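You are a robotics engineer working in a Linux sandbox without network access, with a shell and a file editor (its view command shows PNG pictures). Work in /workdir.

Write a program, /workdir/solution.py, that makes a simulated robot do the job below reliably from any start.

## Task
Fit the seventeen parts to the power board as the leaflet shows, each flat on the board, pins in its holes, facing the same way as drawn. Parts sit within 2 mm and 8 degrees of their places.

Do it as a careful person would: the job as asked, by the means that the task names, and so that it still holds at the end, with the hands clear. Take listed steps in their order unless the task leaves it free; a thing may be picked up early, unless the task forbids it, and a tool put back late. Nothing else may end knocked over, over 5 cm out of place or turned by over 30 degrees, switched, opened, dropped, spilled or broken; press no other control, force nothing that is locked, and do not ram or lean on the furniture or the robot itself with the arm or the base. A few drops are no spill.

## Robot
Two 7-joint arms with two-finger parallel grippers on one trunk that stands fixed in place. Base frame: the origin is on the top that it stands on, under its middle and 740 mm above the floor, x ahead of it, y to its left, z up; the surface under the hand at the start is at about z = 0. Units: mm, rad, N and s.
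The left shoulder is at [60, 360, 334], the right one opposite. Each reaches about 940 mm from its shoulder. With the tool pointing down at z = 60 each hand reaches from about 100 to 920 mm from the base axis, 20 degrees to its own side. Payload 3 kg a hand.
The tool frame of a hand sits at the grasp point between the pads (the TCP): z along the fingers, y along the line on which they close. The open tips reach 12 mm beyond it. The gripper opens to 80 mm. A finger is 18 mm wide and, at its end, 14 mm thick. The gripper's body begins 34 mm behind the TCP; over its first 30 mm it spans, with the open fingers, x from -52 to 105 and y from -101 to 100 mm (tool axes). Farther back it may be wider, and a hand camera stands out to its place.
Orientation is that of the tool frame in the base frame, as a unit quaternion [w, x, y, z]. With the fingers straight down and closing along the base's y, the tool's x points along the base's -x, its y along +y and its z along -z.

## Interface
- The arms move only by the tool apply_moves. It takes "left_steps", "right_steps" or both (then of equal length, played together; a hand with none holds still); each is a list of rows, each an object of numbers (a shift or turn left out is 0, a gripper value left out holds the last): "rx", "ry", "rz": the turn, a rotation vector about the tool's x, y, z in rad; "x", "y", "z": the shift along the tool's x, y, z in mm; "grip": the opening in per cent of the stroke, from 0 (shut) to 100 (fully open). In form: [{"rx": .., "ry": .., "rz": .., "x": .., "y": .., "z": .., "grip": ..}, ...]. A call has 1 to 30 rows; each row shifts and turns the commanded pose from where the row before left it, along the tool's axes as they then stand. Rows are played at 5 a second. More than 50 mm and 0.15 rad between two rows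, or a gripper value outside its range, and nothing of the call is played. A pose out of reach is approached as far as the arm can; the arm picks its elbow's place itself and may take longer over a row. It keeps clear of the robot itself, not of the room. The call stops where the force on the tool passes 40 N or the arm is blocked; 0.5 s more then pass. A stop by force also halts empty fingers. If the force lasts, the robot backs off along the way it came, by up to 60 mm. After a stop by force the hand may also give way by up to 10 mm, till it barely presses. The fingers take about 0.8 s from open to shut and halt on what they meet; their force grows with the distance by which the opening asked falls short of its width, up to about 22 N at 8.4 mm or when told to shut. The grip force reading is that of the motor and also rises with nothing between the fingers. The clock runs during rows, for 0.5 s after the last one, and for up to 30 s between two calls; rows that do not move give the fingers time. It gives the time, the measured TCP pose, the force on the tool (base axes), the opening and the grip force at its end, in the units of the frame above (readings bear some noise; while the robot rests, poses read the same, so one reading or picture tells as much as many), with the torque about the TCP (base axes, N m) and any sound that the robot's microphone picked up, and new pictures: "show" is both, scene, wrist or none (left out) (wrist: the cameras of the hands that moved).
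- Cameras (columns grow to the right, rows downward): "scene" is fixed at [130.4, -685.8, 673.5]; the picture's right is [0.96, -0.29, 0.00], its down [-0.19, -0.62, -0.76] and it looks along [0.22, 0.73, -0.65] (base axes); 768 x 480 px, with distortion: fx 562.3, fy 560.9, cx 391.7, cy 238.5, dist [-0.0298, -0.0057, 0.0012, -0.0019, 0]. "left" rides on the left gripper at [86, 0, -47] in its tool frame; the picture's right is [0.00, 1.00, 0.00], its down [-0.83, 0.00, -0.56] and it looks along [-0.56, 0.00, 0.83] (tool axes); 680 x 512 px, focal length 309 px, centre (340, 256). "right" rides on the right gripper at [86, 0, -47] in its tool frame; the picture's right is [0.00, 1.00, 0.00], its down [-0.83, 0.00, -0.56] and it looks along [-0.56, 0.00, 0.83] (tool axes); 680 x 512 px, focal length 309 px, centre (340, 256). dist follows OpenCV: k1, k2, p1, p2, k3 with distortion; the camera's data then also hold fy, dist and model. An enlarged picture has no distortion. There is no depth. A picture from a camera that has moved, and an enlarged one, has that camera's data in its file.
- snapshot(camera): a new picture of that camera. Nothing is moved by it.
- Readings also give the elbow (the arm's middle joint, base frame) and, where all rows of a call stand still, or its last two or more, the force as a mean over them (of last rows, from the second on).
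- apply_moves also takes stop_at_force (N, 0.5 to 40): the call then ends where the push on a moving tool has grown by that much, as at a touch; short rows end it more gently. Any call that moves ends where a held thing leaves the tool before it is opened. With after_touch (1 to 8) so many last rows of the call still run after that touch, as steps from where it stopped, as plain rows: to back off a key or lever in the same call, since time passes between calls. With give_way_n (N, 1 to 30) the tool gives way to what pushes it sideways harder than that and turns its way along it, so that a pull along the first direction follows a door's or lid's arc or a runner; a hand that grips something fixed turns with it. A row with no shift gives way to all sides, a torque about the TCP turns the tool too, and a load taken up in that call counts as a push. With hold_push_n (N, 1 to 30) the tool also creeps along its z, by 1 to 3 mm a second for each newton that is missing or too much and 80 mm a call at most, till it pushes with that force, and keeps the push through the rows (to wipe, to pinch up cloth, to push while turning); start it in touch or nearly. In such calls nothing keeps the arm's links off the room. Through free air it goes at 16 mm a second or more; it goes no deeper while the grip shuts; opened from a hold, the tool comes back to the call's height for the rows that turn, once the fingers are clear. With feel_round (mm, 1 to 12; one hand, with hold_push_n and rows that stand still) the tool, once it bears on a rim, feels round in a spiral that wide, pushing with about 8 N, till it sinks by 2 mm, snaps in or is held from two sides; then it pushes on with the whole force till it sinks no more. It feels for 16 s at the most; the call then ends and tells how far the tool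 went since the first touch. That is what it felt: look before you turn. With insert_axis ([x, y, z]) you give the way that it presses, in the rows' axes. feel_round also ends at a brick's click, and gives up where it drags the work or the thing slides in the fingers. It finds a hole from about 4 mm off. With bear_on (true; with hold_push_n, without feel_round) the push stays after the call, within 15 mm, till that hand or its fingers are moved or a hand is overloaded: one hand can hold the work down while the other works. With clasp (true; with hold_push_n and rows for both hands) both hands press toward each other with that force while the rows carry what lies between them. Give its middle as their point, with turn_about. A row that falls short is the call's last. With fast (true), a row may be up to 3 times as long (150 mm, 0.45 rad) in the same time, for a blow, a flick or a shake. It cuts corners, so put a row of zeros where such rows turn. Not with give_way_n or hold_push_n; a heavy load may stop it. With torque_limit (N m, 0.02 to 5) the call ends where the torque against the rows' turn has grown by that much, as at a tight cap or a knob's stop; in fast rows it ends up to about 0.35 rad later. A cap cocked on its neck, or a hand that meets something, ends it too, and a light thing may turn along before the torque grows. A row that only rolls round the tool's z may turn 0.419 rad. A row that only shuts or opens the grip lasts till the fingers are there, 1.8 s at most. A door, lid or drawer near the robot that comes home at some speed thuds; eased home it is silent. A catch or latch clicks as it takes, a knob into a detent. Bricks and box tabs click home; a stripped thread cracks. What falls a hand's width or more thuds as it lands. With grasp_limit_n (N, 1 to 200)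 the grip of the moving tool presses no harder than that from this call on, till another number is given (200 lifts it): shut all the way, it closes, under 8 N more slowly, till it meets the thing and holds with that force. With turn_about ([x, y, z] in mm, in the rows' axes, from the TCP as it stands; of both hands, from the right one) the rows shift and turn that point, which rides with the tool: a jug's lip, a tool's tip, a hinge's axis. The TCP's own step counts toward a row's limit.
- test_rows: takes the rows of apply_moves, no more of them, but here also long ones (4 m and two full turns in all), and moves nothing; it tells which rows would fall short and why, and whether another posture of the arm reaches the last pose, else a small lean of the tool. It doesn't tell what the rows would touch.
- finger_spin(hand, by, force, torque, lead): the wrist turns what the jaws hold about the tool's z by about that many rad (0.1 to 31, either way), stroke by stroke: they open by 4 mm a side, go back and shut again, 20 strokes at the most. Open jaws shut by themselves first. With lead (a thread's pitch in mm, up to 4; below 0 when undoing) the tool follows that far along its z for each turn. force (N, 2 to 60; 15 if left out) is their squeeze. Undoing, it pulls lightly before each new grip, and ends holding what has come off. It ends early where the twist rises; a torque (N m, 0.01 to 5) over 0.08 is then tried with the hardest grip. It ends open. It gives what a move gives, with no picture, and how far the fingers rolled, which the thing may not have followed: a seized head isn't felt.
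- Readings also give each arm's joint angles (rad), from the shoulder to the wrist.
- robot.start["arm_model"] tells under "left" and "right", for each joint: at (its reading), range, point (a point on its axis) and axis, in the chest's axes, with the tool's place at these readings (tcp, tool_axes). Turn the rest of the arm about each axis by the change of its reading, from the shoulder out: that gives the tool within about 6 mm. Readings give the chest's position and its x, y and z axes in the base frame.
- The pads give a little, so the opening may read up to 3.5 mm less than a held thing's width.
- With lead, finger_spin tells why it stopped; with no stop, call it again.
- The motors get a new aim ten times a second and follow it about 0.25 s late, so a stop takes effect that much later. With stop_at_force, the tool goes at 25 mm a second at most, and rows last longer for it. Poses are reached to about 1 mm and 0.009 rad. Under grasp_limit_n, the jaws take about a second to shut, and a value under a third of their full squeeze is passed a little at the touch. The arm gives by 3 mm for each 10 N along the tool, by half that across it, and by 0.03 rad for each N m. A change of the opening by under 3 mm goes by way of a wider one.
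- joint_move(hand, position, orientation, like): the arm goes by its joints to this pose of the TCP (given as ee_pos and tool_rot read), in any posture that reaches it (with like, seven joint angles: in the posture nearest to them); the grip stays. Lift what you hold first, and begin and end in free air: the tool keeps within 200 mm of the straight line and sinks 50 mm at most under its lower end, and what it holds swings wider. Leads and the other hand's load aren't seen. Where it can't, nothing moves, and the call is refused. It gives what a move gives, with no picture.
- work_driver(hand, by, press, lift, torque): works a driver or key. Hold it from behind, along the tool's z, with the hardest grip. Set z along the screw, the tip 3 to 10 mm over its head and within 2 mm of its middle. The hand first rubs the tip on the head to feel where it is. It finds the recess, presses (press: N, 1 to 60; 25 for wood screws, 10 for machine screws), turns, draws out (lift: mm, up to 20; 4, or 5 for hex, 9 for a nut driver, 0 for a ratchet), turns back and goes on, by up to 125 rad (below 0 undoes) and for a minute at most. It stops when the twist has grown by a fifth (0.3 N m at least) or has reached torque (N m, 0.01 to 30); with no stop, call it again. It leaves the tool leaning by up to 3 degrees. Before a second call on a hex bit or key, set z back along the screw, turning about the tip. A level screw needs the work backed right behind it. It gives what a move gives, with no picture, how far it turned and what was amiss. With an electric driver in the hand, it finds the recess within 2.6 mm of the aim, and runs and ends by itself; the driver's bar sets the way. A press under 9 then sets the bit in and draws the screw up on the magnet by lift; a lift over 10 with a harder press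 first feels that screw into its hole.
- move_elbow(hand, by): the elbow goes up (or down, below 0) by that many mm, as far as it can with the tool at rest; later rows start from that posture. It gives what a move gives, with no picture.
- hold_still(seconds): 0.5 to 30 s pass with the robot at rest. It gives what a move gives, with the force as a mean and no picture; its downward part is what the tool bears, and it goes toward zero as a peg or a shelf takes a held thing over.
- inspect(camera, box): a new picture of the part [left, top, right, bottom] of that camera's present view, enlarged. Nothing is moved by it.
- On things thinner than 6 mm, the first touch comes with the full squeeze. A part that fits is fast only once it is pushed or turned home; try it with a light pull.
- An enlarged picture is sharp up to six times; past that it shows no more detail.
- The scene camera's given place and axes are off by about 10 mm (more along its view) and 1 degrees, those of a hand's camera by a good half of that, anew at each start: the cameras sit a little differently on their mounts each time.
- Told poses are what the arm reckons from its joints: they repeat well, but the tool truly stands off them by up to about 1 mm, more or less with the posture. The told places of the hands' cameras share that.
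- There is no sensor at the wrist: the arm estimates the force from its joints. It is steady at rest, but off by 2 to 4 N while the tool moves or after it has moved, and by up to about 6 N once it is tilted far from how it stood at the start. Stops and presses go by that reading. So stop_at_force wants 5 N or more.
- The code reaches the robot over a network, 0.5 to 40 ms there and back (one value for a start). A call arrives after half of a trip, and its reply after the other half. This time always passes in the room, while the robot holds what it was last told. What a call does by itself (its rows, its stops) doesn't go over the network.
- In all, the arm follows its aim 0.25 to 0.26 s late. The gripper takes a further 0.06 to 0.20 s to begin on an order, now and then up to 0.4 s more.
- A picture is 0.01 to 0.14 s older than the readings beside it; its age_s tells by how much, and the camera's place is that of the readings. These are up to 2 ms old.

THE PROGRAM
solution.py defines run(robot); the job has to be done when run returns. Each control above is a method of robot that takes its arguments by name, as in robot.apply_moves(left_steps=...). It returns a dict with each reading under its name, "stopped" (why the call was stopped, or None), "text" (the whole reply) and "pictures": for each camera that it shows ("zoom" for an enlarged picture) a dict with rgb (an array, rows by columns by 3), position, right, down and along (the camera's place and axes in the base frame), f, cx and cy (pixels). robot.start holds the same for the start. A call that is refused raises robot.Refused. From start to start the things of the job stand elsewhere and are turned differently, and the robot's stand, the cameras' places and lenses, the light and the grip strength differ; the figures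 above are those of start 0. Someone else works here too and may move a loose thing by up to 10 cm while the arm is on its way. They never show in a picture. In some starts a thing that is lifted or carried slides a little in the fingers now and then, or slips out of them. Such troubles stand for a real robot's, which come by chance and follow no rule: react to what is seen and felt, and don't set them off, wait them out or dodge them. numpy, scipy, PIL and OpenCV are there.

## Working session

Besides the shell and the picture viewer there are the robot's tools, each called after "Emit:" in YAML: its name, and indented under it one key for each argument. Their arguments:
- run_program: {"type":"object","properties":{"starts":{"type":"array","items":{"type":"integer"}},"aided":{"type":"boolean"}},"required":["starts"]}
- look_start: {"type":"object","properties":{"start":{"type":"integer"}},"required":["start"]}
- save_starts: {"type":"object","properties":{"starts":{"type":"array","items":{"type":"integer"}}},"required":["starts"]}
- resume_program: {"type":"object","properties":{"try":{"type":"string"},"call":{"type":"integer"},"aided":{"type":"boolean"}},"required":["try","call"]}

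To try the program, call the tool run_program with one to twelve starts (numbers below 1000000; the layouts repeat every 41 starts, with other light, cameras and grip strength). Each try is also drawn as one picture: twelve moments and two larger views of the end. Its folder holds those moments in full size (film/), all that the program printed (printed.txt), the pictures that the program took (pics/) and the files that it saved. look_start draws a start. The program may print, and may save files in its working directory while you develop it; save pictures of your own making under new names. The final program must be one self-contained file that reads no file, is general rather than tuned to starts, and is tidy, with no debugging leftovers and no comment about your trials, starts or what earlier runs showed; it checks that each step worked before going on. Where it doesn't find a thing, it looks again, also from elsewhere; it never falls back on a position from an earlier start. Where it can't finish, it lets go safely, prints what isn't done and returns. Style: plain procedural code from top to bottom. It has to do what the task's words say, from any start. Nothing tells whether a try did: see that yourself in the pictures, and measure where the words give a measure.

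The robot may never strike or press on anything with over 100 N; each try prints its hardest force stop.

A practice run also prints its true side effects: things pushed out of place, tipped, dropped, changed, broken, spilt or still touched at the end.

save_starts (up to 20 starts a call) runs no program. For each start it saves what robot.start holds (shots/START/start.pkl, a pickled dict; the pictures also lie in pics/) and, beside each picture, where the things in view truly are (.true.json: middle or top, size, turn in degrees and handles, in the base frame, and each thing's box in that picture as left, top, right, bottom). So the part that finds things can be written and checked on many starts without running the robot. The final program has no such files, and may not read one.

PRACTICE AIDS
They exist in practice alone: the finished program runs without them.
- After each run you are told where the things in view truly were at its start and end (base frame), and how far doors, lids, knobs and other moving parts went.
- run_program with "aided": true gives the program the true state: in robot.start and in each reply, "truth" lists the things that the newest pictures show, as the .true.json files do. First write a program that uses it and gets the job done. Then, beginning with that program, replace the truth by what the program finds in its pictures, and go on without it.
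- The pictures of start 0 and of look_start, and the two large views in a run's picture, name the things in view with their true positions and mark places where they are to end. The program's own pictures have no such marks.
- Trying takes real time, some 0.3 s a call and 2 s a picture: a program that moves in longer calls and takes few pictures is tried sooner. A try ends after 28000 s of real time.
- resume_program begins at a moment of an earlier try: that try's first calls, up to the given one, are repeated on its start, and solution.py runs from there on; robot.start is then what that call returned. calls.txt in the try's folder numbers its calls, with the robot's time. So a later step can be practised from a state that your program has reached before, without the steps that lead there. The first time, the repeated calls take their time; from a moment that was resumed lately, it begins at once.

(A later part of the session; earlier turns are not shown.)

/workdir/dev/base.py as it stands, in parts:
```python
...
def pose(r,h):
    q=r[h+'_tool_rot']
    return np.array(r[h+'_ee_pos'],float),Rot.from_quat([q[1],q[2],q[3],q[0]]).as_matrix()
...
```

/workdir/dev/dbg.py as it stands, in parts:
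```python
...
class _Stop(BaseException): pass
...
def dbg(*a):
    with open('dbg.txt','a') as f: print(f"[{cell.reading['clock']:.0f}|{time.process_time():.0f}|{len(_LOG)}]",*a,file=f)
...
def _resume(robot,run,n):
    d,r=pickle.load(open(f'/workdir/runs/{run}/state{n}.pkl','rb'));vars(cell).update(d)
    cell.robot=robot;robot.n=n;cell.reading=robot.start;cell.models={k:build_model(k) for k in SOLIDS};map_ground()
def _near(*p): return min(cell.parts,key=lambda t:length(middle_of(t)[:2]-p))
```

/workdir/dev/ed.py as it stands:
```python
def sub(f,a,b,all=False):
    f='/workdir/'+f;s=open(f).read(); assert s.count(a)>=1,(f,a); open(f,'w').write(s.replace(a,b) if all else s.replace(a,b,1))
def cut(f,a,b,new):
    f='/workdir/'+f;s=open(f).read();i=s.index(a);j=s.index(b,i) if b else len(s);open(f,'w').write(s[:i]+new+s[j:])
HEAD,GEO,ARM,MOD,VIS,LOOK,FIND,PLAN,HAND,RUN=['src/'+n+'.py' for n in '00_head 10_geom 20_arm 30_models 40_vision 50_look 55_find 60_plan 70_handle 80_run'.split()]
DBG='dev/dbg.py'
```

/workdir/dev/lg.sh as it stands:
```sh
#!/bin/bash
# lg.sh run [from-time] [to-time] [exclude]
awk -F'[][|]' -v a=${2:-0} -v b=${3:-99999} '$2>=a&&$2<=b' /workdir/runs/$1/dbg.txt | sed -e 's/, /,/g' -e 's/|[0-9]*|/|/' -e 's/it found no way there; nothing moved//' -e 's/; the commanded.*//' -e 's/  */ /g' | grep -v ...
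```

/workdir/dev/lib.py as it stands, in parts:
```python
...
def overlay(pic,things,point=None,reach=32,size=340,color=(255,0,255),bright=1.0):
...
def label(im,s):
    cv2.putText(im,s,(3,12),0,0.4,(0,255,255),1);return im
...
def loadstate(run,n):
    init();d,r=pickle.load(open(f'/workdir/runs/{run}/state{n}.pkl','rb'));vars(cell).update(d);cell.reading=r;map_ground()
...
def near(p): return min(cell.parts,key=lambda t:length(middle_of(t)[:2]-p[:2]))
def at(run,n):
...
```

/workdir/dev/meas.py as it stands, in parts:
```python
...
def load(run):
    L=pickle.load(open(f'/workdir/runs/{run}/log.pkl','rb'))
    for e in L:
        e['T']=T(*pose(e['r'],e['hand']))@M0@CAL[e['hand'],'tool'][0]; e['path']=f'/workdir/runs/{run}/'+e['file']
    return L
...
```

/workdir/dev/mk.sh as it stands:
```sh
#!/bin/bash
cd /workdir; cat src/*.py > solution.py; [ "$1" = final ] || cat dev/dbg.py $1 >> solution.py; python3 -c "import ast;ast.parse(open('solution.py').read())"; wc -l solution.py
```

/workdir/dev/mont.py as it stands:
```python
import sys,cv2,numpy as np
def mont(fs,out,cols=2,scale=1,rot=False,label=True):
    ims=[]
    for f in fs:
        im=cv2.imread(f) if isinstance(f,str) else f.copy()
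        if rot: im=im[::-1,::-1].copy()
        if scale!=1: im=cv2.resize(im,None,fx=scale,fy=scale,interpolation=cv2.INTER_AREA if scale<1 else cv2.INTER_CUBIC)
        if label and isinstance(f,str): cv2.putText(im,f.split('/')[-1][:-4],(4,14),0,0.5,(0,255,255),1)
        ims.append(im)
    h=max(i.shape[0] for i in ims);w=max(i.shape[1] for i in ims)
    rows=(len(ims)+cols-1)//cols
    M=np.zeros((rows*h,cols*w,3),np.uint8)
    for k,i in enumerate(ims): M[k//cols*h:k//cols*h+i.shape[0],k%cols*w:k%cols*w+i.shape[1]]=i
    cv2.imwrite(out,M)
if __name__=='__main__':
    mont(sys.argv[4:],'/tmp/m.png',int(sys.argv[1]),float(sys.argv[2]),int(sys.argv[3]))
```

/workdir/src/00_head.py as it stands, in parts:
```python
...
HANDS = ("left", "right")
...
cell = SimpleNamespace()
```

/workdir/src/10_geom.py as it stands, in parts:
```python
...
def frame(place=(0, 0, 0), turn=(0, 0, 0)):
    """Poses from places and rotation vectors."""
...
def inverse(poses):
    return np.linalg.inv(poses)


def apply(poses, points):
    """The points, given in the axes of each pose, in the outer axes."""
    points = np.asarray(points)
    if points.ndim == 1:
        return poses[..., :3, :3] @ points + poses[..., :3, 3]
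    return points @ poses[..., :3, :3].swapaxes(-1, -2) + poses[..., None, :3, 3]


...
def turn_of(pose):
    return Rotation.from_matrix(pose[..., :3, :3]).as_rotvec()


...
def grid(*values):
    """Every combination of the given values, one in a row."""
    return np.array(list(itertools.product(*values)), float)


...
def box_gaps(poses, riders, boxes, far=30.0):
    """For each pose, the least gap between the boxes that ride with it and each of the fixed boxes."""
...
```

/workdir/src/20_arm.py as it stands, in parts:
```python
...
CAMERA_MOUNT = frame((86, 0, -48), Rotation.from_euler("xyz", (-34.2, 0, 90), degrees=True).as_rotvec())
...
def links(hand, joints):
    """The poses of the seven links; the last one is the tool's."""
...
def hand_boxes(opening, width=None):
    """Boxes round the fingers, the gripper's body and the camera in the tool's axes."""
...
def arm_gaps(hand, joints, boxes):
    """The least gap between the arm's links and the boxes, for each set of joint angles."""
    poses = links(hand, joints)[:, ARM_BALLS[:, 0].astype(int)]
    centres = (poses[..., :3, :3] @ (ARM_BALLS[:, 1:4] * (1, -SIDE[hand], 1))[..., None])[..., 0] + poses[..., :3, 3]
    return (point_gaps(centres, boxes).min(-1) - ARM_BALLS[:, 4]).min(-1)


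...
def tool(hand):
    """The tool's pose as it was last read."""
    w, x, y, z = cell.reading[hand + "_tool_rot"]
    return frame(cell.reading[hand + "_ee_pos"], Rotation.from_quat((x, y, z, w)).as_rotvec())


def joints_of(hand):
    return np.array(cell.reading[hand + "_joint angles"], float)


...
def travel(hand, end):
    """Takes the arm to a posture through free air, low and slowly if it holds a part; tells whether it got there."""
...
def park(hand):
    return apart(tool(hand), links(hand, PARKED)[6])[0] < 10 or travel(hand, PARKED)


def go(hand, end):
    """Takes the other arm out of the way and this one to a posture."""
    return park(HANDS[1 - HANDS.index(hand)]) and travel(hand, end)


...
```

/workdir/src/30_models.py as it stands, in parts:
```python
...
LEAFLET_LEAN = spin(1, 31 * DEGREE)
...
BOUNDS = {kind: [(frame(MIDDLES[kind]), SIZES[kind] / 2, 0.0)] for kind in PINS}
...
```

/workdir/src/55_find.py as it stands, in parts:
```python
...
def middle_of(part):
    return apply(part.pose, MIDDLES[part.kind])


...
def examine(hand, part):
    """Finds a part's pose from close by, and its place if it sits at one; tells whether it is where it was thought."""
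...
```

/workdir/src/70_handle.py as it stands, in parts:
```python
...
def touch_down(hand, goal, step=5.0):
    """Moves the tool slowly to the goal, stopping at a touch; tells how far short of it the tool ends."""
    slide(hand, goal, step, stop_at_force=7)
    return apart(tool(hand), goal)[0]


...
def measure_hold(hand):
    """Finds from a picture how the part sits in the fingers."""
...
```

```bash
cd /workdir; cat > /tmp/e.py <<'E'
exec(open('/workdir/dev/ed.py').read())
sub(ARM,'''    """Takes the other arm out of the way and this one to a posture."""
    return park(HANDS[1 - HANDS.index(hand)]) and travel(hand, end)
''','''    """Takes the other arm out of the way and this one to a posture, where it is let come to rest."""
    arrived = park(HANDS[1 - HANDS.index(hand)]) and travel(hand, end)
    if arrived:
        cell.reading = cell.robot.hold_still(seconds=0.5)
    return arrived
''')
E
python3 /tmp/e.py; cat > /tmp/x.py <<'E'
_sw=swing_to
def swing_to(hand,end):
    a=joints_of(hand);t=cell.reading['clock'];r=_sw(hand,end)
    if not r:
        print('swing',r,np.round(a,2).tolist(),np.round(end,2).tolist(),'got',np.round(joints_of(hand),2).tolist(),tool(hand)[:3,3],cell.reading[hand+'_contact_force'],round(cell.reading['clock']-t,1),cell.reading['text'][:600])
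        touch_down(hand,links(hand,end)[6]);print(tool(hand)[:3,3],links(hand,end)[6,:3,3],cell.reading[hand+'_contact_force'],cell.reading['stopped'])
        cv2.imwrite('scene.png',cell.robot.snapshot(camera='scene')['pictures']['scene']['rgb'][:,:,::-1]) if 0 else 0
        raise _Stop()
    return r
def _run(robot):
    _resume(robot,'022_start1',1046);_LIMIT[0]=1400
    examine('left',_near(380,-99))
E
dev/mk.sh /tmp/x.py
```

```text
2188 solution.py
```

Emit:
resume_program:
  try: "022_start1"
  call: 1028

```text
start 1: the program ran to its end; ended at 1326 s after 9 calls; force stops 1, the hardest at 49 N; side effects: pw leaflet is still touched; picture: runs/025_start1/film.png
truly, at the start (base frame, mm): heat sink middle [304.0, 472.0, 7.0], turned -177.0 degrees; heat sink middle [146.0, 67.0, 7.0], turned 51.0 degrees; transformer middle [248.0, 441.0, 18.0], turned 84.0 degrees; striped relay middle [361.0, 231.0, 11.0], turned -137.0 degrees; striped relay middle [187.0, 230.0, 8.0], turned -103.0 degrees; striped relay middle [361.0, 331.0, 11.0], turned -114.0 degrees; terminal block middle [152.0, 191.0, 7.0], turned -95.0 degrees; terminal block middle [376.0, 294.0, 11.0], turned -69.0 degrees; can capacitor middle [149.0, -253.0, 11.0], turned -114.0 degrees; can capacitor middle [378.0, -98.0, 11.0], turned 94.0 degrees; ring choke middle [387.0, -223.0, 15.0], turned -61.0 degrees; film capacitor middle [285.0, -332.0, 6.0], turned -118.0 degrees; film capacitor middle [121.0, -10.0, 6.0], turned 64.0 degrees; round buzzer middle [150.0, -212.0, 8.0], turned -110.0 degrees; wide white socket middle [387.0, 35.0, 9.0], turned 47.0 degrees; small red socket middle [158.0, -69.0, 5.0], turned -107.0 degrees
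truly, at the end (base frame, mm): heat sink middle [304.0, 472.0, 7.0], turned -177.0 degrees; heat sink middle [146.0, 67.0, 7.0], turned 51.0 degrees; transformer middle [311.0, 48.0, 37.0], turned -90.0 degrees; striped relay middle [262.0, 124.0, 30.0], turned -90.0 degrees; striped relay middle [262.0, 86.0, 30.0], turned -91.0 degrees; striped relay middle [262.0, 162.0, 30.0], turned -90.0 degrees; terminal block middle [200.0, 85.0, 31.0], turned -84.0 degrees; terminal block middle [213.0, 124.0, 30.0], turned -91.0 degrees; terminal block middle [303.0, -240.0, 25.0], turned 88.0 degrees; can capacitor middle [275.0, -92.0, 19.0], turned 99.0 degrees; can capacitor middle [372.0, -109.0, 11.0], turned 95.0 degrees; ring choke middle [262.0, 48.0, 35.0], turned -90.0 degrees; film capacitor middle [217.0, 48.0, 32.0], turned 90.0 degrees; film capacitor middle [214.0, -3.0, 30.0], turned 171.0 degrees; round buzzer middle [265.0, 12.0, 28.0], turned -88.0 degrees; wide white socket middle [211.0, -26.0, 33.0], turned 92.0 degrees
swing False [1.07, 0.7, -0.21, 1.19, -0.04, 1.83, -0.31] [1.06, 0.93, -0.19, 1.31, 0.0, 1.48, -0.28] got [1.04, 0.87, -0.16, 1.28, -0.05, 1.57, -0.26] [ 458.2 -121.9  119.5] [-0.2, -0.4, 3.6] 1.3 clock: 1324.5
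left_ee_pos: [458.2, -121.9, 119.5]
left_tool_rot: [-0.238, 0.531, 0.795, 0.172]
left_contact_force: [-0.2, -0.4, 3.6]
left_moment: [-0.02, 0.14, -0.04]
left_grip_width: 27.1
left_grip_force: 0.0
left_joint angles: [1.044, 0.873, -0.162, 1.276, -0.047, 1.571, -0.26]
left_elbow: [220.1, 111.9, 475.0]
right_ee_pos: [331.6, -588.8, 544.1]
right_tool_rot: [0.002, 0.001, 1.0, -0.001]
right_contact_force: [-2.4, 1.0, -1.1]
right_moment: [0.08, -0.4, 0.04]
right_grip_width: 15.0
right_grip_force: 0.0
right_joint angles: [-0.66, -0.602, -0.028, 2.103, -0.014, 1.637, -0.681]
right_elbow: 
[ 455.3 -120.9  107.6] [ 453.6 -116.4   68.5] [-2.3, 0.3, 0.3] stopped in row 4 (left hand): the force on the tool changed by as much as was asked; the commanded pose now lies on the row's line, as far along as the tool got
limit
1326 1 2
```

```bash
cd /workdir; cp "$(ls runs/025_start1/film/* | tail -1)" /tmp/m.png
```

```text
(no output)
```

View /tmp/m.png

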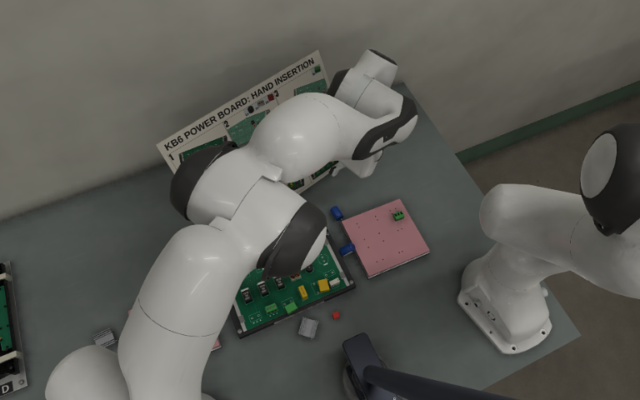

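```bash
cd /workdir; cat > /tmp/v.py <<'E'
exec(open('/workdir/dev/lib.py').read())
ims=[]
for run in ['022_start1','022_start0','022_start3']:
    at(run,0);ns=[i for i,e in enumerate(at.L[:16]) if e['point'] is None][:3]
    P=[at(run,n) for n in ns];at(run,40);print(run,ns,cell.fixtures[3].pose[:3,3]-cell.fixtures[0].pose[:3,3])
    ims.append(np.hstack([cv2.resize(overlay(p,[cell.fixtures[3]],color=(0,0,255)),None,fx=.65,fy=.65,interpolation=cv2.INTER_AREA) for p in P]))
cv2.imwrite('/tmp/m.png',np.vstack(ims))
for f in sorted(glob.glob('runs/014*/cell.pkl')+glob.glob('runs/022*/cell.pkl')):
    F=pickle.load(open(f,'rb'))['fixtures'];print(f[5:16],(F[3].pose[:2,3]-F[0].pose[:2,3]).round(),np.degrees(turn_of(F[3].pose)[2]).round(),end='|')
E
python3 /tmp/v.py
```

```text
022_start1 [0, 1, 10] [162.6   78.67 -23.29]
022_start0 [0, 1, 10] [148.76 -10.05 -24.08]
022_start3 [0, 1, 10] [180.89  25.64 -21.8 ]
014_start0/ [154. -12.] 13.0|014_start1/ [161.  81.] -0.0|014_start10 [159. -43.] 6.0|014_start11 [176.  10.] -2.0|014_start3/ [178.  21.] -2.0|014_start4/ [168.  21.] 3.0|014_start5/ [160.  38.] -1.0|014_start6/ [154. -92.] 1.0|014_start7/ [144.   7.] -3.0|014_start8/ [183.  38.] -1.0|014_start9/ [133. -15.] -2.0|022_start0/ [149. -10.] 12.0|022_start1/ [163.  79.] -1.0|022_start2/ [176.  19.] 3.0|022_start3/ [181.  26.] -3.0|022_start4/ [170.  21.] 3.0|022_start6/ [155. -97.] 1.0|
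```

View /tmp/m.png

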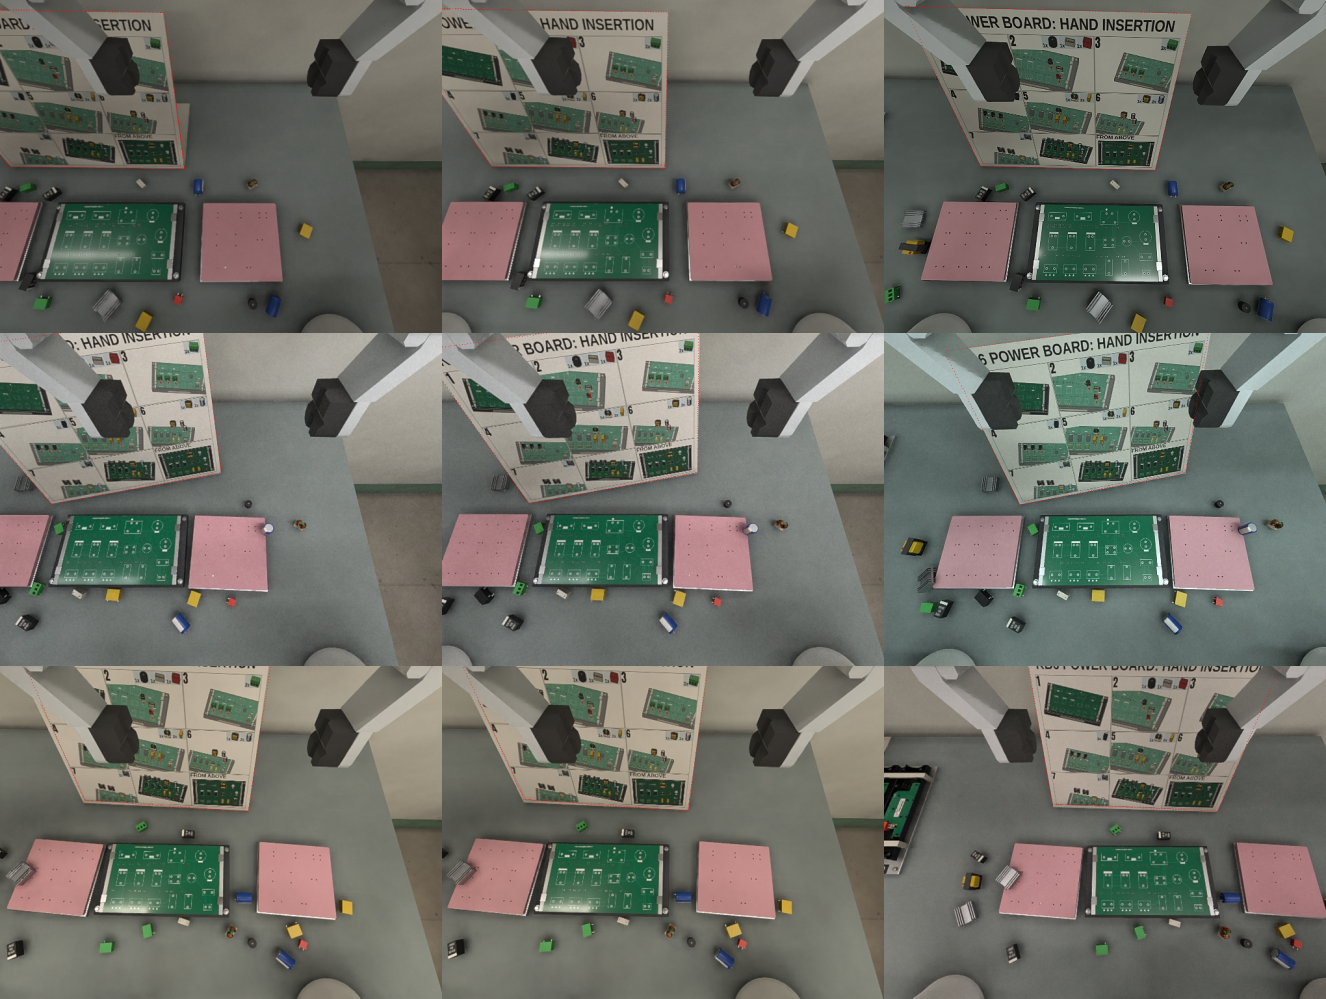

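```bash
cd /workdir; python3 - <<'E'
exec(open('/workdir/dev/lib.py').read())
loadstate('022_start1',1046);Lf=cell.fixtures[3]
T=frame((455.3,-120.9,107.6),Rotation.from_quat([0.531,0.795,0.172,-0.238]).as_rotvec());print(T)
for T in (T,links('left',[1.0, 1.06, -0.1, 0.92, -0.06, 1.75, -0.25])[6]):
  for pose,half,m in hand_boxes(27)[6:]:
    c=apply(inverse(Lf.pose@LEAFLET_LEAN)@T@pose,grid(*zip(-half,half)))
    print(box_gaps(T[None],[(pose,half,m)],[(Lf.pose@p,h,0) for p,h,_ in BOUNDS['leaflet']],200.).round(),c[c[:,1].argmax()].round())
  e=apply(inverse(T)@Lf.pose@LEAFLET_LEAN,np.array([(0,-212,z) for z in range(100,306,40)]));print(e.round().tolist())
print(arm_gaps('left',np.array([[1.044, 0.873, -0.162, 1.276, -0.047, 1.571, -0.26]]),[(Lf.pose@p,h,0) for p,h,_ in BOUNDS['leaflet']]))
E
```

```text
[[  -0.32    0.93   -0.2   455.3 ]
 [   0.76    0.38    0.53 -120.9 ]
 [   0.56    0.02   -0.83  107.6 ]
 [   0.      0.      0.      1.  ]]
[[ 29. 127.]] [  33. -234.  194.]
[[ 24. 145.]] [  21. -235.  213.]
[[ 94. 156.]] [ -10. -309.  143.]
[[ 80. 198.]] [ -86. -218.  185.]
[[ 47. 195.]] [ -15. -284.  251.]
[[24.0, 40.0, 44.0], [37.0, 60.0, 11.0], [49.0, 79.0, -21.0], [61.0, 99.0, -54.0], [74.0, 119.0, -86.0], [86.0, 138.0, -119.0]]
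[[ 65. 159.]] [  39. -271.  212.]
[[ 60. 177.]] [  28. -273.  232.]
[[132. 190.]] [  -4. -346.  163.]
[[ 87. 200.]] [ -79. -256.  205.]
[[ 84. 200.]] [  -7. -321.  270.]
[[49.0, 42.0, 78.0], [62.0, 61.0, 45.0], [75.0, 80.0, 13.0], [88.0, 99.0, -20.0], [101.0, 118.0, -53.0], [113.0, 137.0, -86.0]]
[115.91]
```

```bash
cd /workdir; python3 - <<'E'
import cv2,glob,numpy as np
fs=sorted(glob.glob('runs/022_start1/film/*'));print([f.split('/')[-1] for f in fs])
rows=[np.hstack([cv2.resize(cv2.imread(f),(320,200),interpolation=cv2.INTER_AREA) for f in fs[6:10]])]
R=[r for r in sorted(glob.glob('runs/022_*')+glob.glob('runs/014_*')) if r!='runs/022_start1']
ims=[]
for r in R:
    fs=sorted(glob.glob(r+'/film/*'));a,b=[cv2.resize(cv2.imread(f),(320,200),interpolation=cv2.INTER_AREA) for f in (fs[0],fs[-1])]
    im=np.dstack([a[...,1],b[...,1],b[...,1]]).copy();cv2.putText(im,r[5:],(3,12),0,.4,(0,255,255));ims.append(im)
rows+=[np.hstack(ims[i:i+4]) for i in range(0,16,4)]
cv2.imwrite('/tmp/m.png',np.vstack(rows))
E
```

```text
['00_0s.png', '01_48s.png', '02_127s.png', '03_202s.png', '04_321s.png', '05_495s.png', '06_755s.png', '07_935s.png', '08_1150s.png', '09_1431s.png', '10_1791s.png', '11_2121s.png']
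```

View /tmp/m.png

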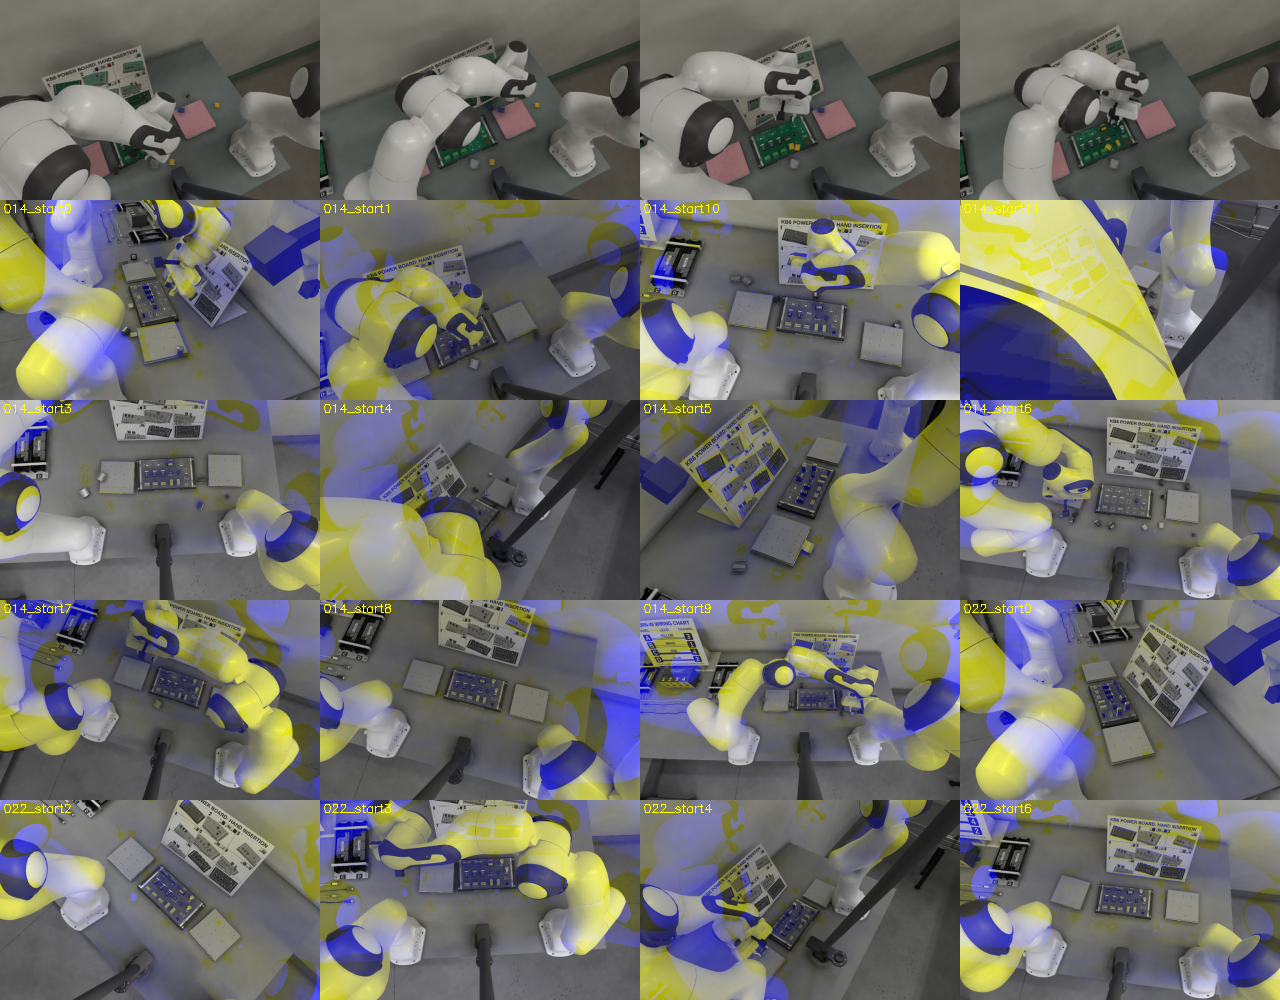

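```bash
cd /workdir; dev/lg.sh 022_start4 1292 1400 'XXX' 140; echo; dev/lg.sh 022_start3 905 1054 'XXX|REFUSED' 140; echo;  dev/lg.sh 022_start6 290 369 'XXX|REFUSED' 140
```

```text
[1292|254] is_seated True [0.31,0.31] ERR[0.6,0.0,-0.3]t0y0
[1292|254] fill ==== True ('film capacitor',54,-48)
[1292|254] -- move 983 transf[83,-31,20]t1y-56
[1305|256] examine True l transf[83,-31,20]t1y-56 q0.53 l40 moved [0.0,0.0] ERR[-0.4,0.2,-0.3]t1y0
[1312|257] pick_up False #991 BOARD c4.3 w25/25 t34,1>34 l-0 q[0.0] w30.4
[1312|257] -- move 996 transf[83,-31,20]t1y-56
[1320|259] examine True l transf[83,-31,20]t0y-56 q0.51 l45 moved [0.0,0.0] ERR[-0.4,0.1,-0.3]t0y0
[1328|260] pick_up False #1002 BOARD c7.1 w25/25 t34,0>34 l-0 q[0.0] w30.4
[1328|260] -- move 1007 transf[83,-31,20]t0y-56
[1337|262] examine True l transf[82,-31,20]t1y-56 q0.53 l45 moved [0.0,0.0] ERR[-0.5,0.1,-0.3]t1y0
[1347|263] pick_up True #1013 BOARD c7.2 w35/38 t34,0>34 l-0 q[0.47] w35.7
[1347|264] measure_hold [] [-0.1,0.2,-0.1,0.0,-0.0,0.0] ERR[0.0,0.2,0.6]t0y-28
[1347|264] plan_end BOARD c2.1 w36/36 t33,-0>34 l-0
[1347|264] low_way NONE
[1350|265] fit_holes 11 [ 0.3 -0. 0.2]
[1350|266] measure_hold [] [0.3,0.0,-0.0,-0.0,-0.0,-0.0] ERR[-1.0,0.0,0.9]t0y-28
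[1354|266] touch_down [0.4 0.3 5.5] F[-1.3,-0.5,1.1] stop
[1371|266] feel_for_holes [-2.3 -1. 0.1] F[1.6,-2.7,6.8] 
[1372|267] measure_hold [] [-0.0,0.2,-0.1,-0.1,0.3,0.0] ERR[-0.6,0.2,0.3]t0y-29
[1375|267] touch_down [-0.4 1.8 5.4] F[1.3,-1.0,0.6] stop
[1392|267] feel_for_holes [-3. 0.2 -0.1] F[0.9,-3.9,8.5] 
[1393|267] insert FAILED
[1393|268] measure_hold [] [-0.0,-0.0,-0.1,-0.0,0.0,-0.0] ERR[-0.9,-0.1,0.3]t0y-29
[1393|268] plan_end BOARD c5.0 w36/36 t33,-0>34 l-0
[1394|269] fit_holes 11 [0.2 0.2 0.2]
[1394|270] measure_hold [] [0.1,-0.1,0.1,-0.0,0.1,-0.0] ERR[-0.8,-0.1,0.4]t0y-30
[1398|270] touch_down [-0.7 -0.1 5.3] F[-0.3,-0.3,1.4] stop

[913|185] pick_up True #687 BOARD c4.0 w15/16 t-12,4>11 l-0 q[0.25] w15.6
[913|186] measure_hold [] [3.2,-0.5,4.9,3.5,23.8,0.1] ERR[0.9,2.3,-2.3]t1y0
[913|186] plan_end BOARD c2.4 w16/16 t-35,7>-12 l0
[930|187] fit_holes 0 [0. 0. 0.]
[930|188] measure_hold [] [-0.1,0.0,0.1,-0.0,-0.3,-0.1] ERR[-3.0,0.5,-2.5]t-1y-0
[933|188] touch_down [0.6 0.3 7.5] F[-1.1,-0.1,2.7] stop
[933|188] STOPPED 710 apply_moves stopped in row 4 (left hand): it sank and bears again,or is held from two sides
[945|188] feel_for_holes [-4.8 -0.8 -4.4] F[0.0,-0.3,2.9] it sank and bears again,or is held from
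[946|189] measure_hold [] [-0.1,0.1,-0.0,-0.1,0.5,0.0] ERR[-3.3,0.4,-2.4]t-0y-0
[949|189] touch_down [-0.6 0.5 7.6] F[-0.9,-1.0,1.4] stop
[949|189] STOPPED 715 apply_moves stopped in row 4 (left hand): it sank and bears again,or is held from two sides
[958|189] feel_for_holes [-3.4 -0.5 -4.7] F[0.3,-3.2,2.7] it sank and bears again,or is held from
[960|189] insert FAILED
[960|190] measure_hold [] [-0.0,0.0,-0.0,-0.1,0.1,0.0] ERR[-2.9,-0.1,-3.0]t-1y-0
[960|190] plan_end BOARD c4.7 w16/16 t-35,7>-13 l0
[961|191] fit_holes 0 [0. 0. 0.]
[961|192] measure_hold [] [-0.0,-0.0,-0.0,-0.1,-0.1,0.0] ERR[-2.9,0.3,-2.5]t-1y-0
[964|192] touch_down [-0.1 -0.6 7.3] F[-2.8,0.0,2.2] stop
[964|192] STOPPED 723 apply_moves stopped in row 4 (left hand): it sank and bears again,or is held from two sides
[975|192] feel_for_holes [-3.3 -0.1 -4.3] F[-2.3,-1.9,2.9] it sank and bears again,or is held from
[975|193] measure_hold [] [0.4,0.0,-0.1,-0.1,0.2,0.0] ERR[-2.2,0.6,-2.2]t-1y-0
[977|193] press_home [-0.1 0. -0.1] F[-3.2,-0.7,1.4] w15.3
[980|194] is_seated True [0.33,0.34] ERR[0.8,0.8,-4.0]t0y-0
[980|194] fill ==== True ('relay',-54,-3)
[980|194] -- move 729 relay[316,214,24]t0y-94
[990|198] examine True l relay[317,217,27]t4y-93 q0.63 l87 moved [5.0,5.0] ERR[-0.1,0.9,0.7]t4y1
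[1001|199] pick_up True #737 BOARD c2.9 w15/16 t2,-4>-0 l0 q[0.34] w15.6
[1001|200] measure_hold [] [0.2,0.0,0.7,-0.1,0.4,0.1] ERR[-2.1,-0.3,-0.9]t4y0
[1001|200] plan_end BOARD c1.1 w16/16 t2,-4>-1 l0
[1009|201] fit_holes 19 [ 1.2 -0.5 0.6]
[1009|202] measure_hold [] [-0.3,0.0,0.1,-0.1,-0.2,0.1] ERR[-1.8,0.1,-0.9]t-4y-0
[1012|202] touch_down [ 0.3 -1. 8.6] F[-1.3,0.0,2.3] stop
[1012|202] STOPPED 757 apply_moves stopped in row 4 (left hand): it sank and bears again,or is held from two sides
[1021|202] feel_for_holes [-3.7 1.1 -4.7] F[-0.8,-1.2,2.7] it sank and bears again,or is held from
[1022|203] measure_hold [] [-0.3,-0.0,0.2,-0.1,0.6,0.1] ERR[-1.0,-0.0,-1.8]t0y-0
[1024|203] touch_down [-0.4 0.2 -0.2] F[-0.8,1.0,2.4] stop
[1026|203] touch_down [-0.6 -0.1 8.2] F[-1.3,1.4,3.9] stop
[1026|203] STOPPED 762 apply_moves stopped in row 4 (left hand): it sank and bears again,or is held from two sides
[1035|203] feel_for_holes [-2.5 1.2 -4.7] F[1.1,0.4,3.7] it sank and bears again,or is held from
[1037|203] insert FAILED
[1037|204] measure_hold [] [-0.4,-0.0,0.3,-0.0,0.4,0.0] ERR[-0.8,0.6,-2.1]t2y0
[1037|204] plan_end BOARD c3.7 w16/16 t1,-4>-1 l0
[1038|205] fit_holes 20 [ 1. -0.7 0.6]
[1038|206] measure_hold [] [-0.5,-0.1,0.2,-0.1,-0.1,0.0] ERR[-0.1,-0.0,-2.1]t-2y-0
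[1041|206] touch_down [0.2 0.5 7.4] F[-1.6,0.5,3.3] stop
[1041|206] STOPPED 770 apply_moves stopped in row 4 (left hand): it sank and bears again,or is held from two sides
[1049|206] feel_for_holes [-1.4 0.3 -4.6] F[-3.3,0.1,2.0] it sank and bears again,or is held from
[1049|207] measure_hold [] [0.2,0.0,-0.1,-0.0,0.1,0.0] ERR[-0.2,0.7,-1.9]t1y0
[1051|207] press_home [0. 0. 0.] F[-2.5,-0.5,1.3] w15.3
[1054|208] is_seated True [0.51,0.28] ERR[1.6,0.2,-3.6]t0y-0
[1054|208] fill ==== True ('relay',-16,-3)
[1054|208] -- move 776 choke[211,-173,17]t1y-30

[299|61] examine True r white [291,-214,23]t93y65 q0.70 l39 moved [4.0,6.0] ERR[0.7,-0.4,0.1]t3y-0
[309|62] pick_up True #200 BOARD c12.4 w22/26 t56,-0>-19 l15 q[0.79] w24.1
[309|63] measure_hold [] [-0.1,0.4,-0.3,0.0,0.0,-0.0] ERR[-0.2,-1.8,-0.2]t0y-29
[309|63] plan_end BOARD c4.0 w25/25 t59,0>-19 l15
[317|64] fit_holes 20 [-0.1 -0.4 -0.7]
[317|65] measure_hold [] [-0.1,0.2,-0.4,-0.0,0.0,0.0] ERR[0.9,-1.9,-0.6]t-17y-8
[320|65] touch_down [1.1 0.1 7.2] F[-1.9,1.0,-1.1] stop
[337|65] feel_for_holes [ 2.9 -0.3 -1.1] F[-2.3,1.7,5.3] 
[338|66] measure_hold [] [-0.3,0.1,-0.7,-0.0,0.2,0.0] ERR[0.6,-1.9,-0.7]t-15y-7
[341|66] touch_down [-1.7 -2.1 7. ] F[-0.8,1.5,-1.0] stop
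[341|66] STOPPED 225 apply_moves stopped in row 4 (right hand): it sank and bears again,or is held from two sides
[355|66] feel_for_holes [ 1.4 -0.1 -3.4] F[-0.9,-0.5,0.2] it sank and bears again,or is held fro
[356|66] insert FAILED
[356|67] measure_hold [] [0.5,-0.9,0.9,0.1,-0.2,-0.1] ERR[0.6,-0.3,-0.5]t2y-0
[356|67] plan_end BOARD c5.3 w22/22 t59,0>-19 l15
[358|68] fit_holes 20 [-0.1 -0.5 -0.5]
[358|69] measure_hold [] [0.3,-0.3,0.2,0.1,0.0,-0.0] ERR[0.7,0.2,-0.2]t2y-0
[362|69] touch_down [1.2 0.4 2.1] F[-0.9,0.3,0.6] stop
[362|70] measure_hold [] [-0.1,0.0,-0.2,0.0,-0.1,-0.0] ERR[0.9,-0.1,-0.2]t2y-0
[367|70] press_home [ 3.9 -0.3 -0.3] F[0.7,1.6,-0.6] w21.3
[369|71] is_seated True [0.73,0.71] ERR[0.4,-0.4,-0.5]t0y2
[369|71] fill ==== True ('white socket',95,-29)
[369|71] -- move 241 red so[339,271,24]t0y-99
```

```bash
cd /workdir; python3 - <<'E'
exec(open('/workdir/dev/lib.py').read())
import re
for f in sorted(glob.glob('runs/014*/cell.pkl')+glob.glob('runs/022*/cell.pkl')):
    c=pickle.load(open(f,'rb'));t=open(f.replace('cell.pkl','dbg.txt')).read()
    z=[float(m) for m in re.findall(r'is_seated True.*ERR\[.*?, .*?, (.*?)\]',t)]
    print(f[5:16],*[(round(c['boards'][h].pose[2,3],1),(inverse(CAMERA_MOUNT)@c['mounts'][h])[:3,3].round(1).tolist()) for h in HANDS],np.quantile(z,[.1,.5,.9]).round(1))
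S=[]
for f in sorted(glob.glob('runs/0[12]*/dbg.txt')):
    if f<'runs/014': continue
    T=open(f).read()
    for m in re.finditer(r'-- move \d+ (.{6})[^\n]*\n(?:(?!.*-- move).*\n)*?.*pick_up True.* w(\d+)/(\d+) .* w([\d.]+)\n.*measure_hold.*ERR.*t(-?\d+)y(-?\d+)',T):
        if int(m[3])-int(m[2])>=2: S.append((m[1],int(m[2]),int(m[3]),float(m[4]),int(m[5]),int(m[6])))
for s in sorted(set(S)): print(*s,end=' | ')
E
```

```text
014_start0/ (np.float64(23.9), [0.6, -0.1, 5.6]) (np.float64(24.0), [-1.4, 5.9, 6.5]) [-0.4 -0.2  0.1]
014_start1/ (np.float64(25.3), [0.9, 5.7, 6.9]) (np.float64(23.0), [1.5, 2.2, 5.2]) [-0.5  0.6  1.4]
014_start10 (np.float64(23.0), [2.4, 2.3, 7.0]) (np.float64(24.6), [-6.0, -2.6, 6.7]) [-0.7  0.6  1.5]
014_start11 (np.float64(23.5), [-1.9, -0.4, 1.7]) (np.float64(23.3), [0.9, 2.4, 2.5]) [-0.3 -0.1  0.1]
014_start3/ (np.float64(22.8), [4.9, -0.5, 0.7]) (np.float64(25.9), [0.2, 3.0, 2.6]) [-1.3  1.7  2.4]
014_start4/ (np.float64(24.0), [-1.1, 6.6, 5.1]) (np.float64(20.9), [-0.6, -5.4, 5.3]) [-2.7 -2.4 -0.7]
014_start5/ (np.float64(23.8), [3.9, -1.6, -2.3]) (np.float64(23.7), [-3.8, 6.4, 2.9]) [-0.7 -0.2  0.2]
014_start6/ (np.float64(25.0), [-1.4, 1.0, -6.9]) (np.float64(24.2), [-2.3, -2.6, 11.9]) [0.1 0.3 0.5]
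014_start7/ (np.float64(23.1), [-4.9, -1.4, 7.0]) (np.float64(25.1), [-0.3, 3.8, -3.5]) [-0.7 -0.2  0.9]
014_start8/ (np.float64(25.0), [1.0, -2.4, -9.6]) (np.float64(24.9), [1.3, -0.3, 4.7]) [-0.   0.5  1.2]
014_start9/ (np.float64(24.0), [-0.6, -3.4, -12.9]) (np.float64(25.9), [0.9, -4.9, -9.1]) [0.2 0.6 2.2]
022_start0/ (np.float64(24.0), [0.5, -0.6, 5.2]) (np.float64(24.1), [-1.2, 6.1, 6.3]) [-0.6  0.2  0.4]
022_start1/ (np.float64(23.5), [0.9, 5.7, 9.3]) (np.float64(23.1), [1.0, 0.6, 5.3]) [-1.3 -0.8 -0.1]
022_start2/ (np.float64(24.9), [-3.3, -2.1, -9.8]) (np.float64(23.6), [4.1, -0.9, -4.6]) [-0.2  0.5  1.1]
022_start3/ (np.float64(19.6), [4.7, -0.6, 3.1]) (np.float64(24.0), [-0.1, 3.3, 4.7]) [-4.9 -3.8  0.4]
022_start4/ (np.float64(24.2), [-0.8, 6.0, 4.5]) (np.float64(22.6), [-0.5, -3.2, 3.6]) [-0.8  0.   0.6]
022_start6/ (np.float64(24.4), [-1.2, 1.5, -5.9]) (np.float64(23.9), [-2.1, -3.9, 11.6]) [-0.4  0.3  0.6]
can ca 22 29 20.9 0 -1 | can ca 22 33 20.8 -1 -1 | can ca 22 34 20.4 0 3 | can ca 22 34 20.5 -2 0 | choke[ 13 16 11.4 2 0 | choke[ 13 16 11.9 0 0 | choke[ 13 16 11.9 1 -1 | choke[ 13 16 12.0 0 0 | choke[ 13 16 12.1 2 1 | choke[ 13 16 12.2 0 0 | choke[ 13 16 12.2 1 -1 | choke[ 13 16 12.2 1 0 | choke[ 13 21 12.4 0 0 | film c 26 30 25.2 0 -71 | film c 26 30 26.3 0 48 | film c 26 31 25.4 -1 74 | film c 26 34 24.8 0 -80 | film c 26 34 25.1 0 43 | film c 26 34 25.2 -3 -72 | film c 26 34 25.9 -23 -3 | heat s 35 43 34.5 0 0 | heat s 35 43 34.6 0 0 | heat s 35 44 33.9 0 0 | heat s 42 50 37.1 1 -1 | red so 14 17 13.2 -2 -2 | relay[ 15 28 15.4 1 0 | relay[ 29 31 28.4 -1 -158 | relay[ 29 32 28.1 1 -37 | relay[ 29 32 29.9 -8 22 | relay[ 29 32 29.9 4 5 | termin 23 25 22.0 0 -4 | termin 23 25 24.7 25 16 | termin 23 26 22.0 2 0 | termin 23 26 22.1 0 1 | termin 23 26 22.1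 1 2 | termin 23 27 22.9 0 12 | termin 23 27 23.0 0 3 | termin 23 28 21.6 -2 -4 | termin 23 28 22.0 0 0 | termin 23 28 22.0 2 0 | termin 23 28 22.3 0 -1 | termin 23 28 23.4 0 -18 | transf 35 38 35.7 0 -28 | white  10 15 8.7 3 2 | white  10 15 9.1 1 2 | white  22 24 21.4 2 2 | white  22 24 21.5 16 5 | white  22 24 22.3 0 -14 | white  22 24 22.3 19 15 | white  22 24 22.7 0 13 | white  22 24 22.7 0 14 | white  22 24 22.7 0 15 | white  22 24 22.8 0 13 | white  22 25 21.0 -1 1 | white  22 25 21.2 0 2 | white  22 26 24.1 0 -29 | 
```

```bash
cd /workdir; grep -h "pick_up False" runs/022*/dbg.txt | cut -c1-110 | grep -v 'q\[\]'; cat > /tmp/v.py <<'E'
exec(open('/workdir/dev/lib.py').read())
import re
ims=[]
for f in sorted(glob.glob(f'runs/{sys.argv[1]}*/dbg.txt')):
    run=f.split('/')[1];L=pickle.load(open(f'runs/{run}/log.pkl','rb'))
    for m in re.finditer(r'\[(\d+)\|\d+\|(\d+)\] pick_up False.*q\[(-?[\d.]+)',open(f).read()):
        n=max(i for i in range(int(m[2])) if L[i]['tag']=='pick_up' and L[i]['point'] is not None)
        p=at(run,n);t=near(p.e['point']);ims.append(label(overlay(p,[t],middle_of(t),40,250,(255,255,0),1.3),f'{run[4:]} {m[1]} q{m[3]}'))
while len(ims)%5: ims.append(ims[0]*0)
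cv2.imwrite('/tmp/m.png',np.vstack([np.hstack(ims[i:i+5]) for i in range(0,len(ims),5)]))
E
cp /tmp/v.py dev/fails.py; python3 dev/fails.py 022
```

```text
[780|98|172] pick_up False #623 lay2 c19.0 w29/34 t34,0>34 q[0.25] w45.8
[814|105|182] pick_up False #650 lay2 c22.0 w29/34 t34,0>34 q[0.27] w42.9
[842|110|189] pick_up False #671 lay2 c25.5 w29/34 t34,0>34 q[0.29] w48.1
[689|97|143] pick_up False #538 BOARD c3.8 w15/16 t-0,1>-0 l0 q[0.62] w29.5
[835|111|173] pick_up False #636 lay2 c18.7 w29/32 t11,-0>11 q[0.4] w46.3
[949|123|198] pick_up False #740 BOARD c1.9 w13/16 t2,0>-0 l0 q[0.54] w30.2
[967|126|203] pick_up False #754 BOARD c2.6 w13/16 t0,1>-0 l0 q[0.49] w30.2
[1071|136|226] pick_up False #834 BOARD c10.9 w26/34 t45,-0>-36 l9 q[0.84] w47.3
[1095|140|231] pick_up False #852 BOARD c13.2 w26/34 t45,0>-36 l9 q[0.84] w47.4
[417|76|84] pick_up False #294 BOARD c8.8 w14/14 t61,3>-21 l9 q[-0.57] w28.3
[485|84|106] pick_up False #351 lay2 c17.0 w23/23 t1,-0>0 q[0.77] w30.4
[736|100|146] pick_up False #549 BOARD c3.5 w13/13 t-0,0>-0 l0 q[-0.13] w27.3
[782|103|158] pick_up False #590 BOARD c3.9 w15/16 t24,-2>-0 l0 q[0.19] w27.4
[837|107|169] pick_up False #630 BOARD c4.1 w15/16 t24,-0>-0 l0 q[0.15] w26.8
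[895|110|182] pick_up False #680 BOARD c2.8 w15/16 t-0,0>-0 l0 q[-0.04] w29.4
[453|95|94] pick_up False #298 BOARD c14.2 w23/30 t-22,0>56 l-12 q[0.7] w33.8
[1096|172|216] pick_up False #822 BOARD c4.9 w13/16 t33,-2>34 l-0 q[-0.0] w24.3
[1312|190|257] pick_up False #991 BOARD c4.3 w25/25 t34,1>34 l-0 q[0.0] w30.4
[1328|193|260] pick_up False #1002 BOARD c7.1 w25/25 t34,0>34 l-0 q[0.0] w30.4
[1037|148|212] pick_up False #800 lay2 c16.4 w22/22 t11,0>11 q[0.74] w35.8
[1140|159|233] pick_up False #884 lay2 c16.3 w22/22 t11,0>11 q[0.72] w35.8
```

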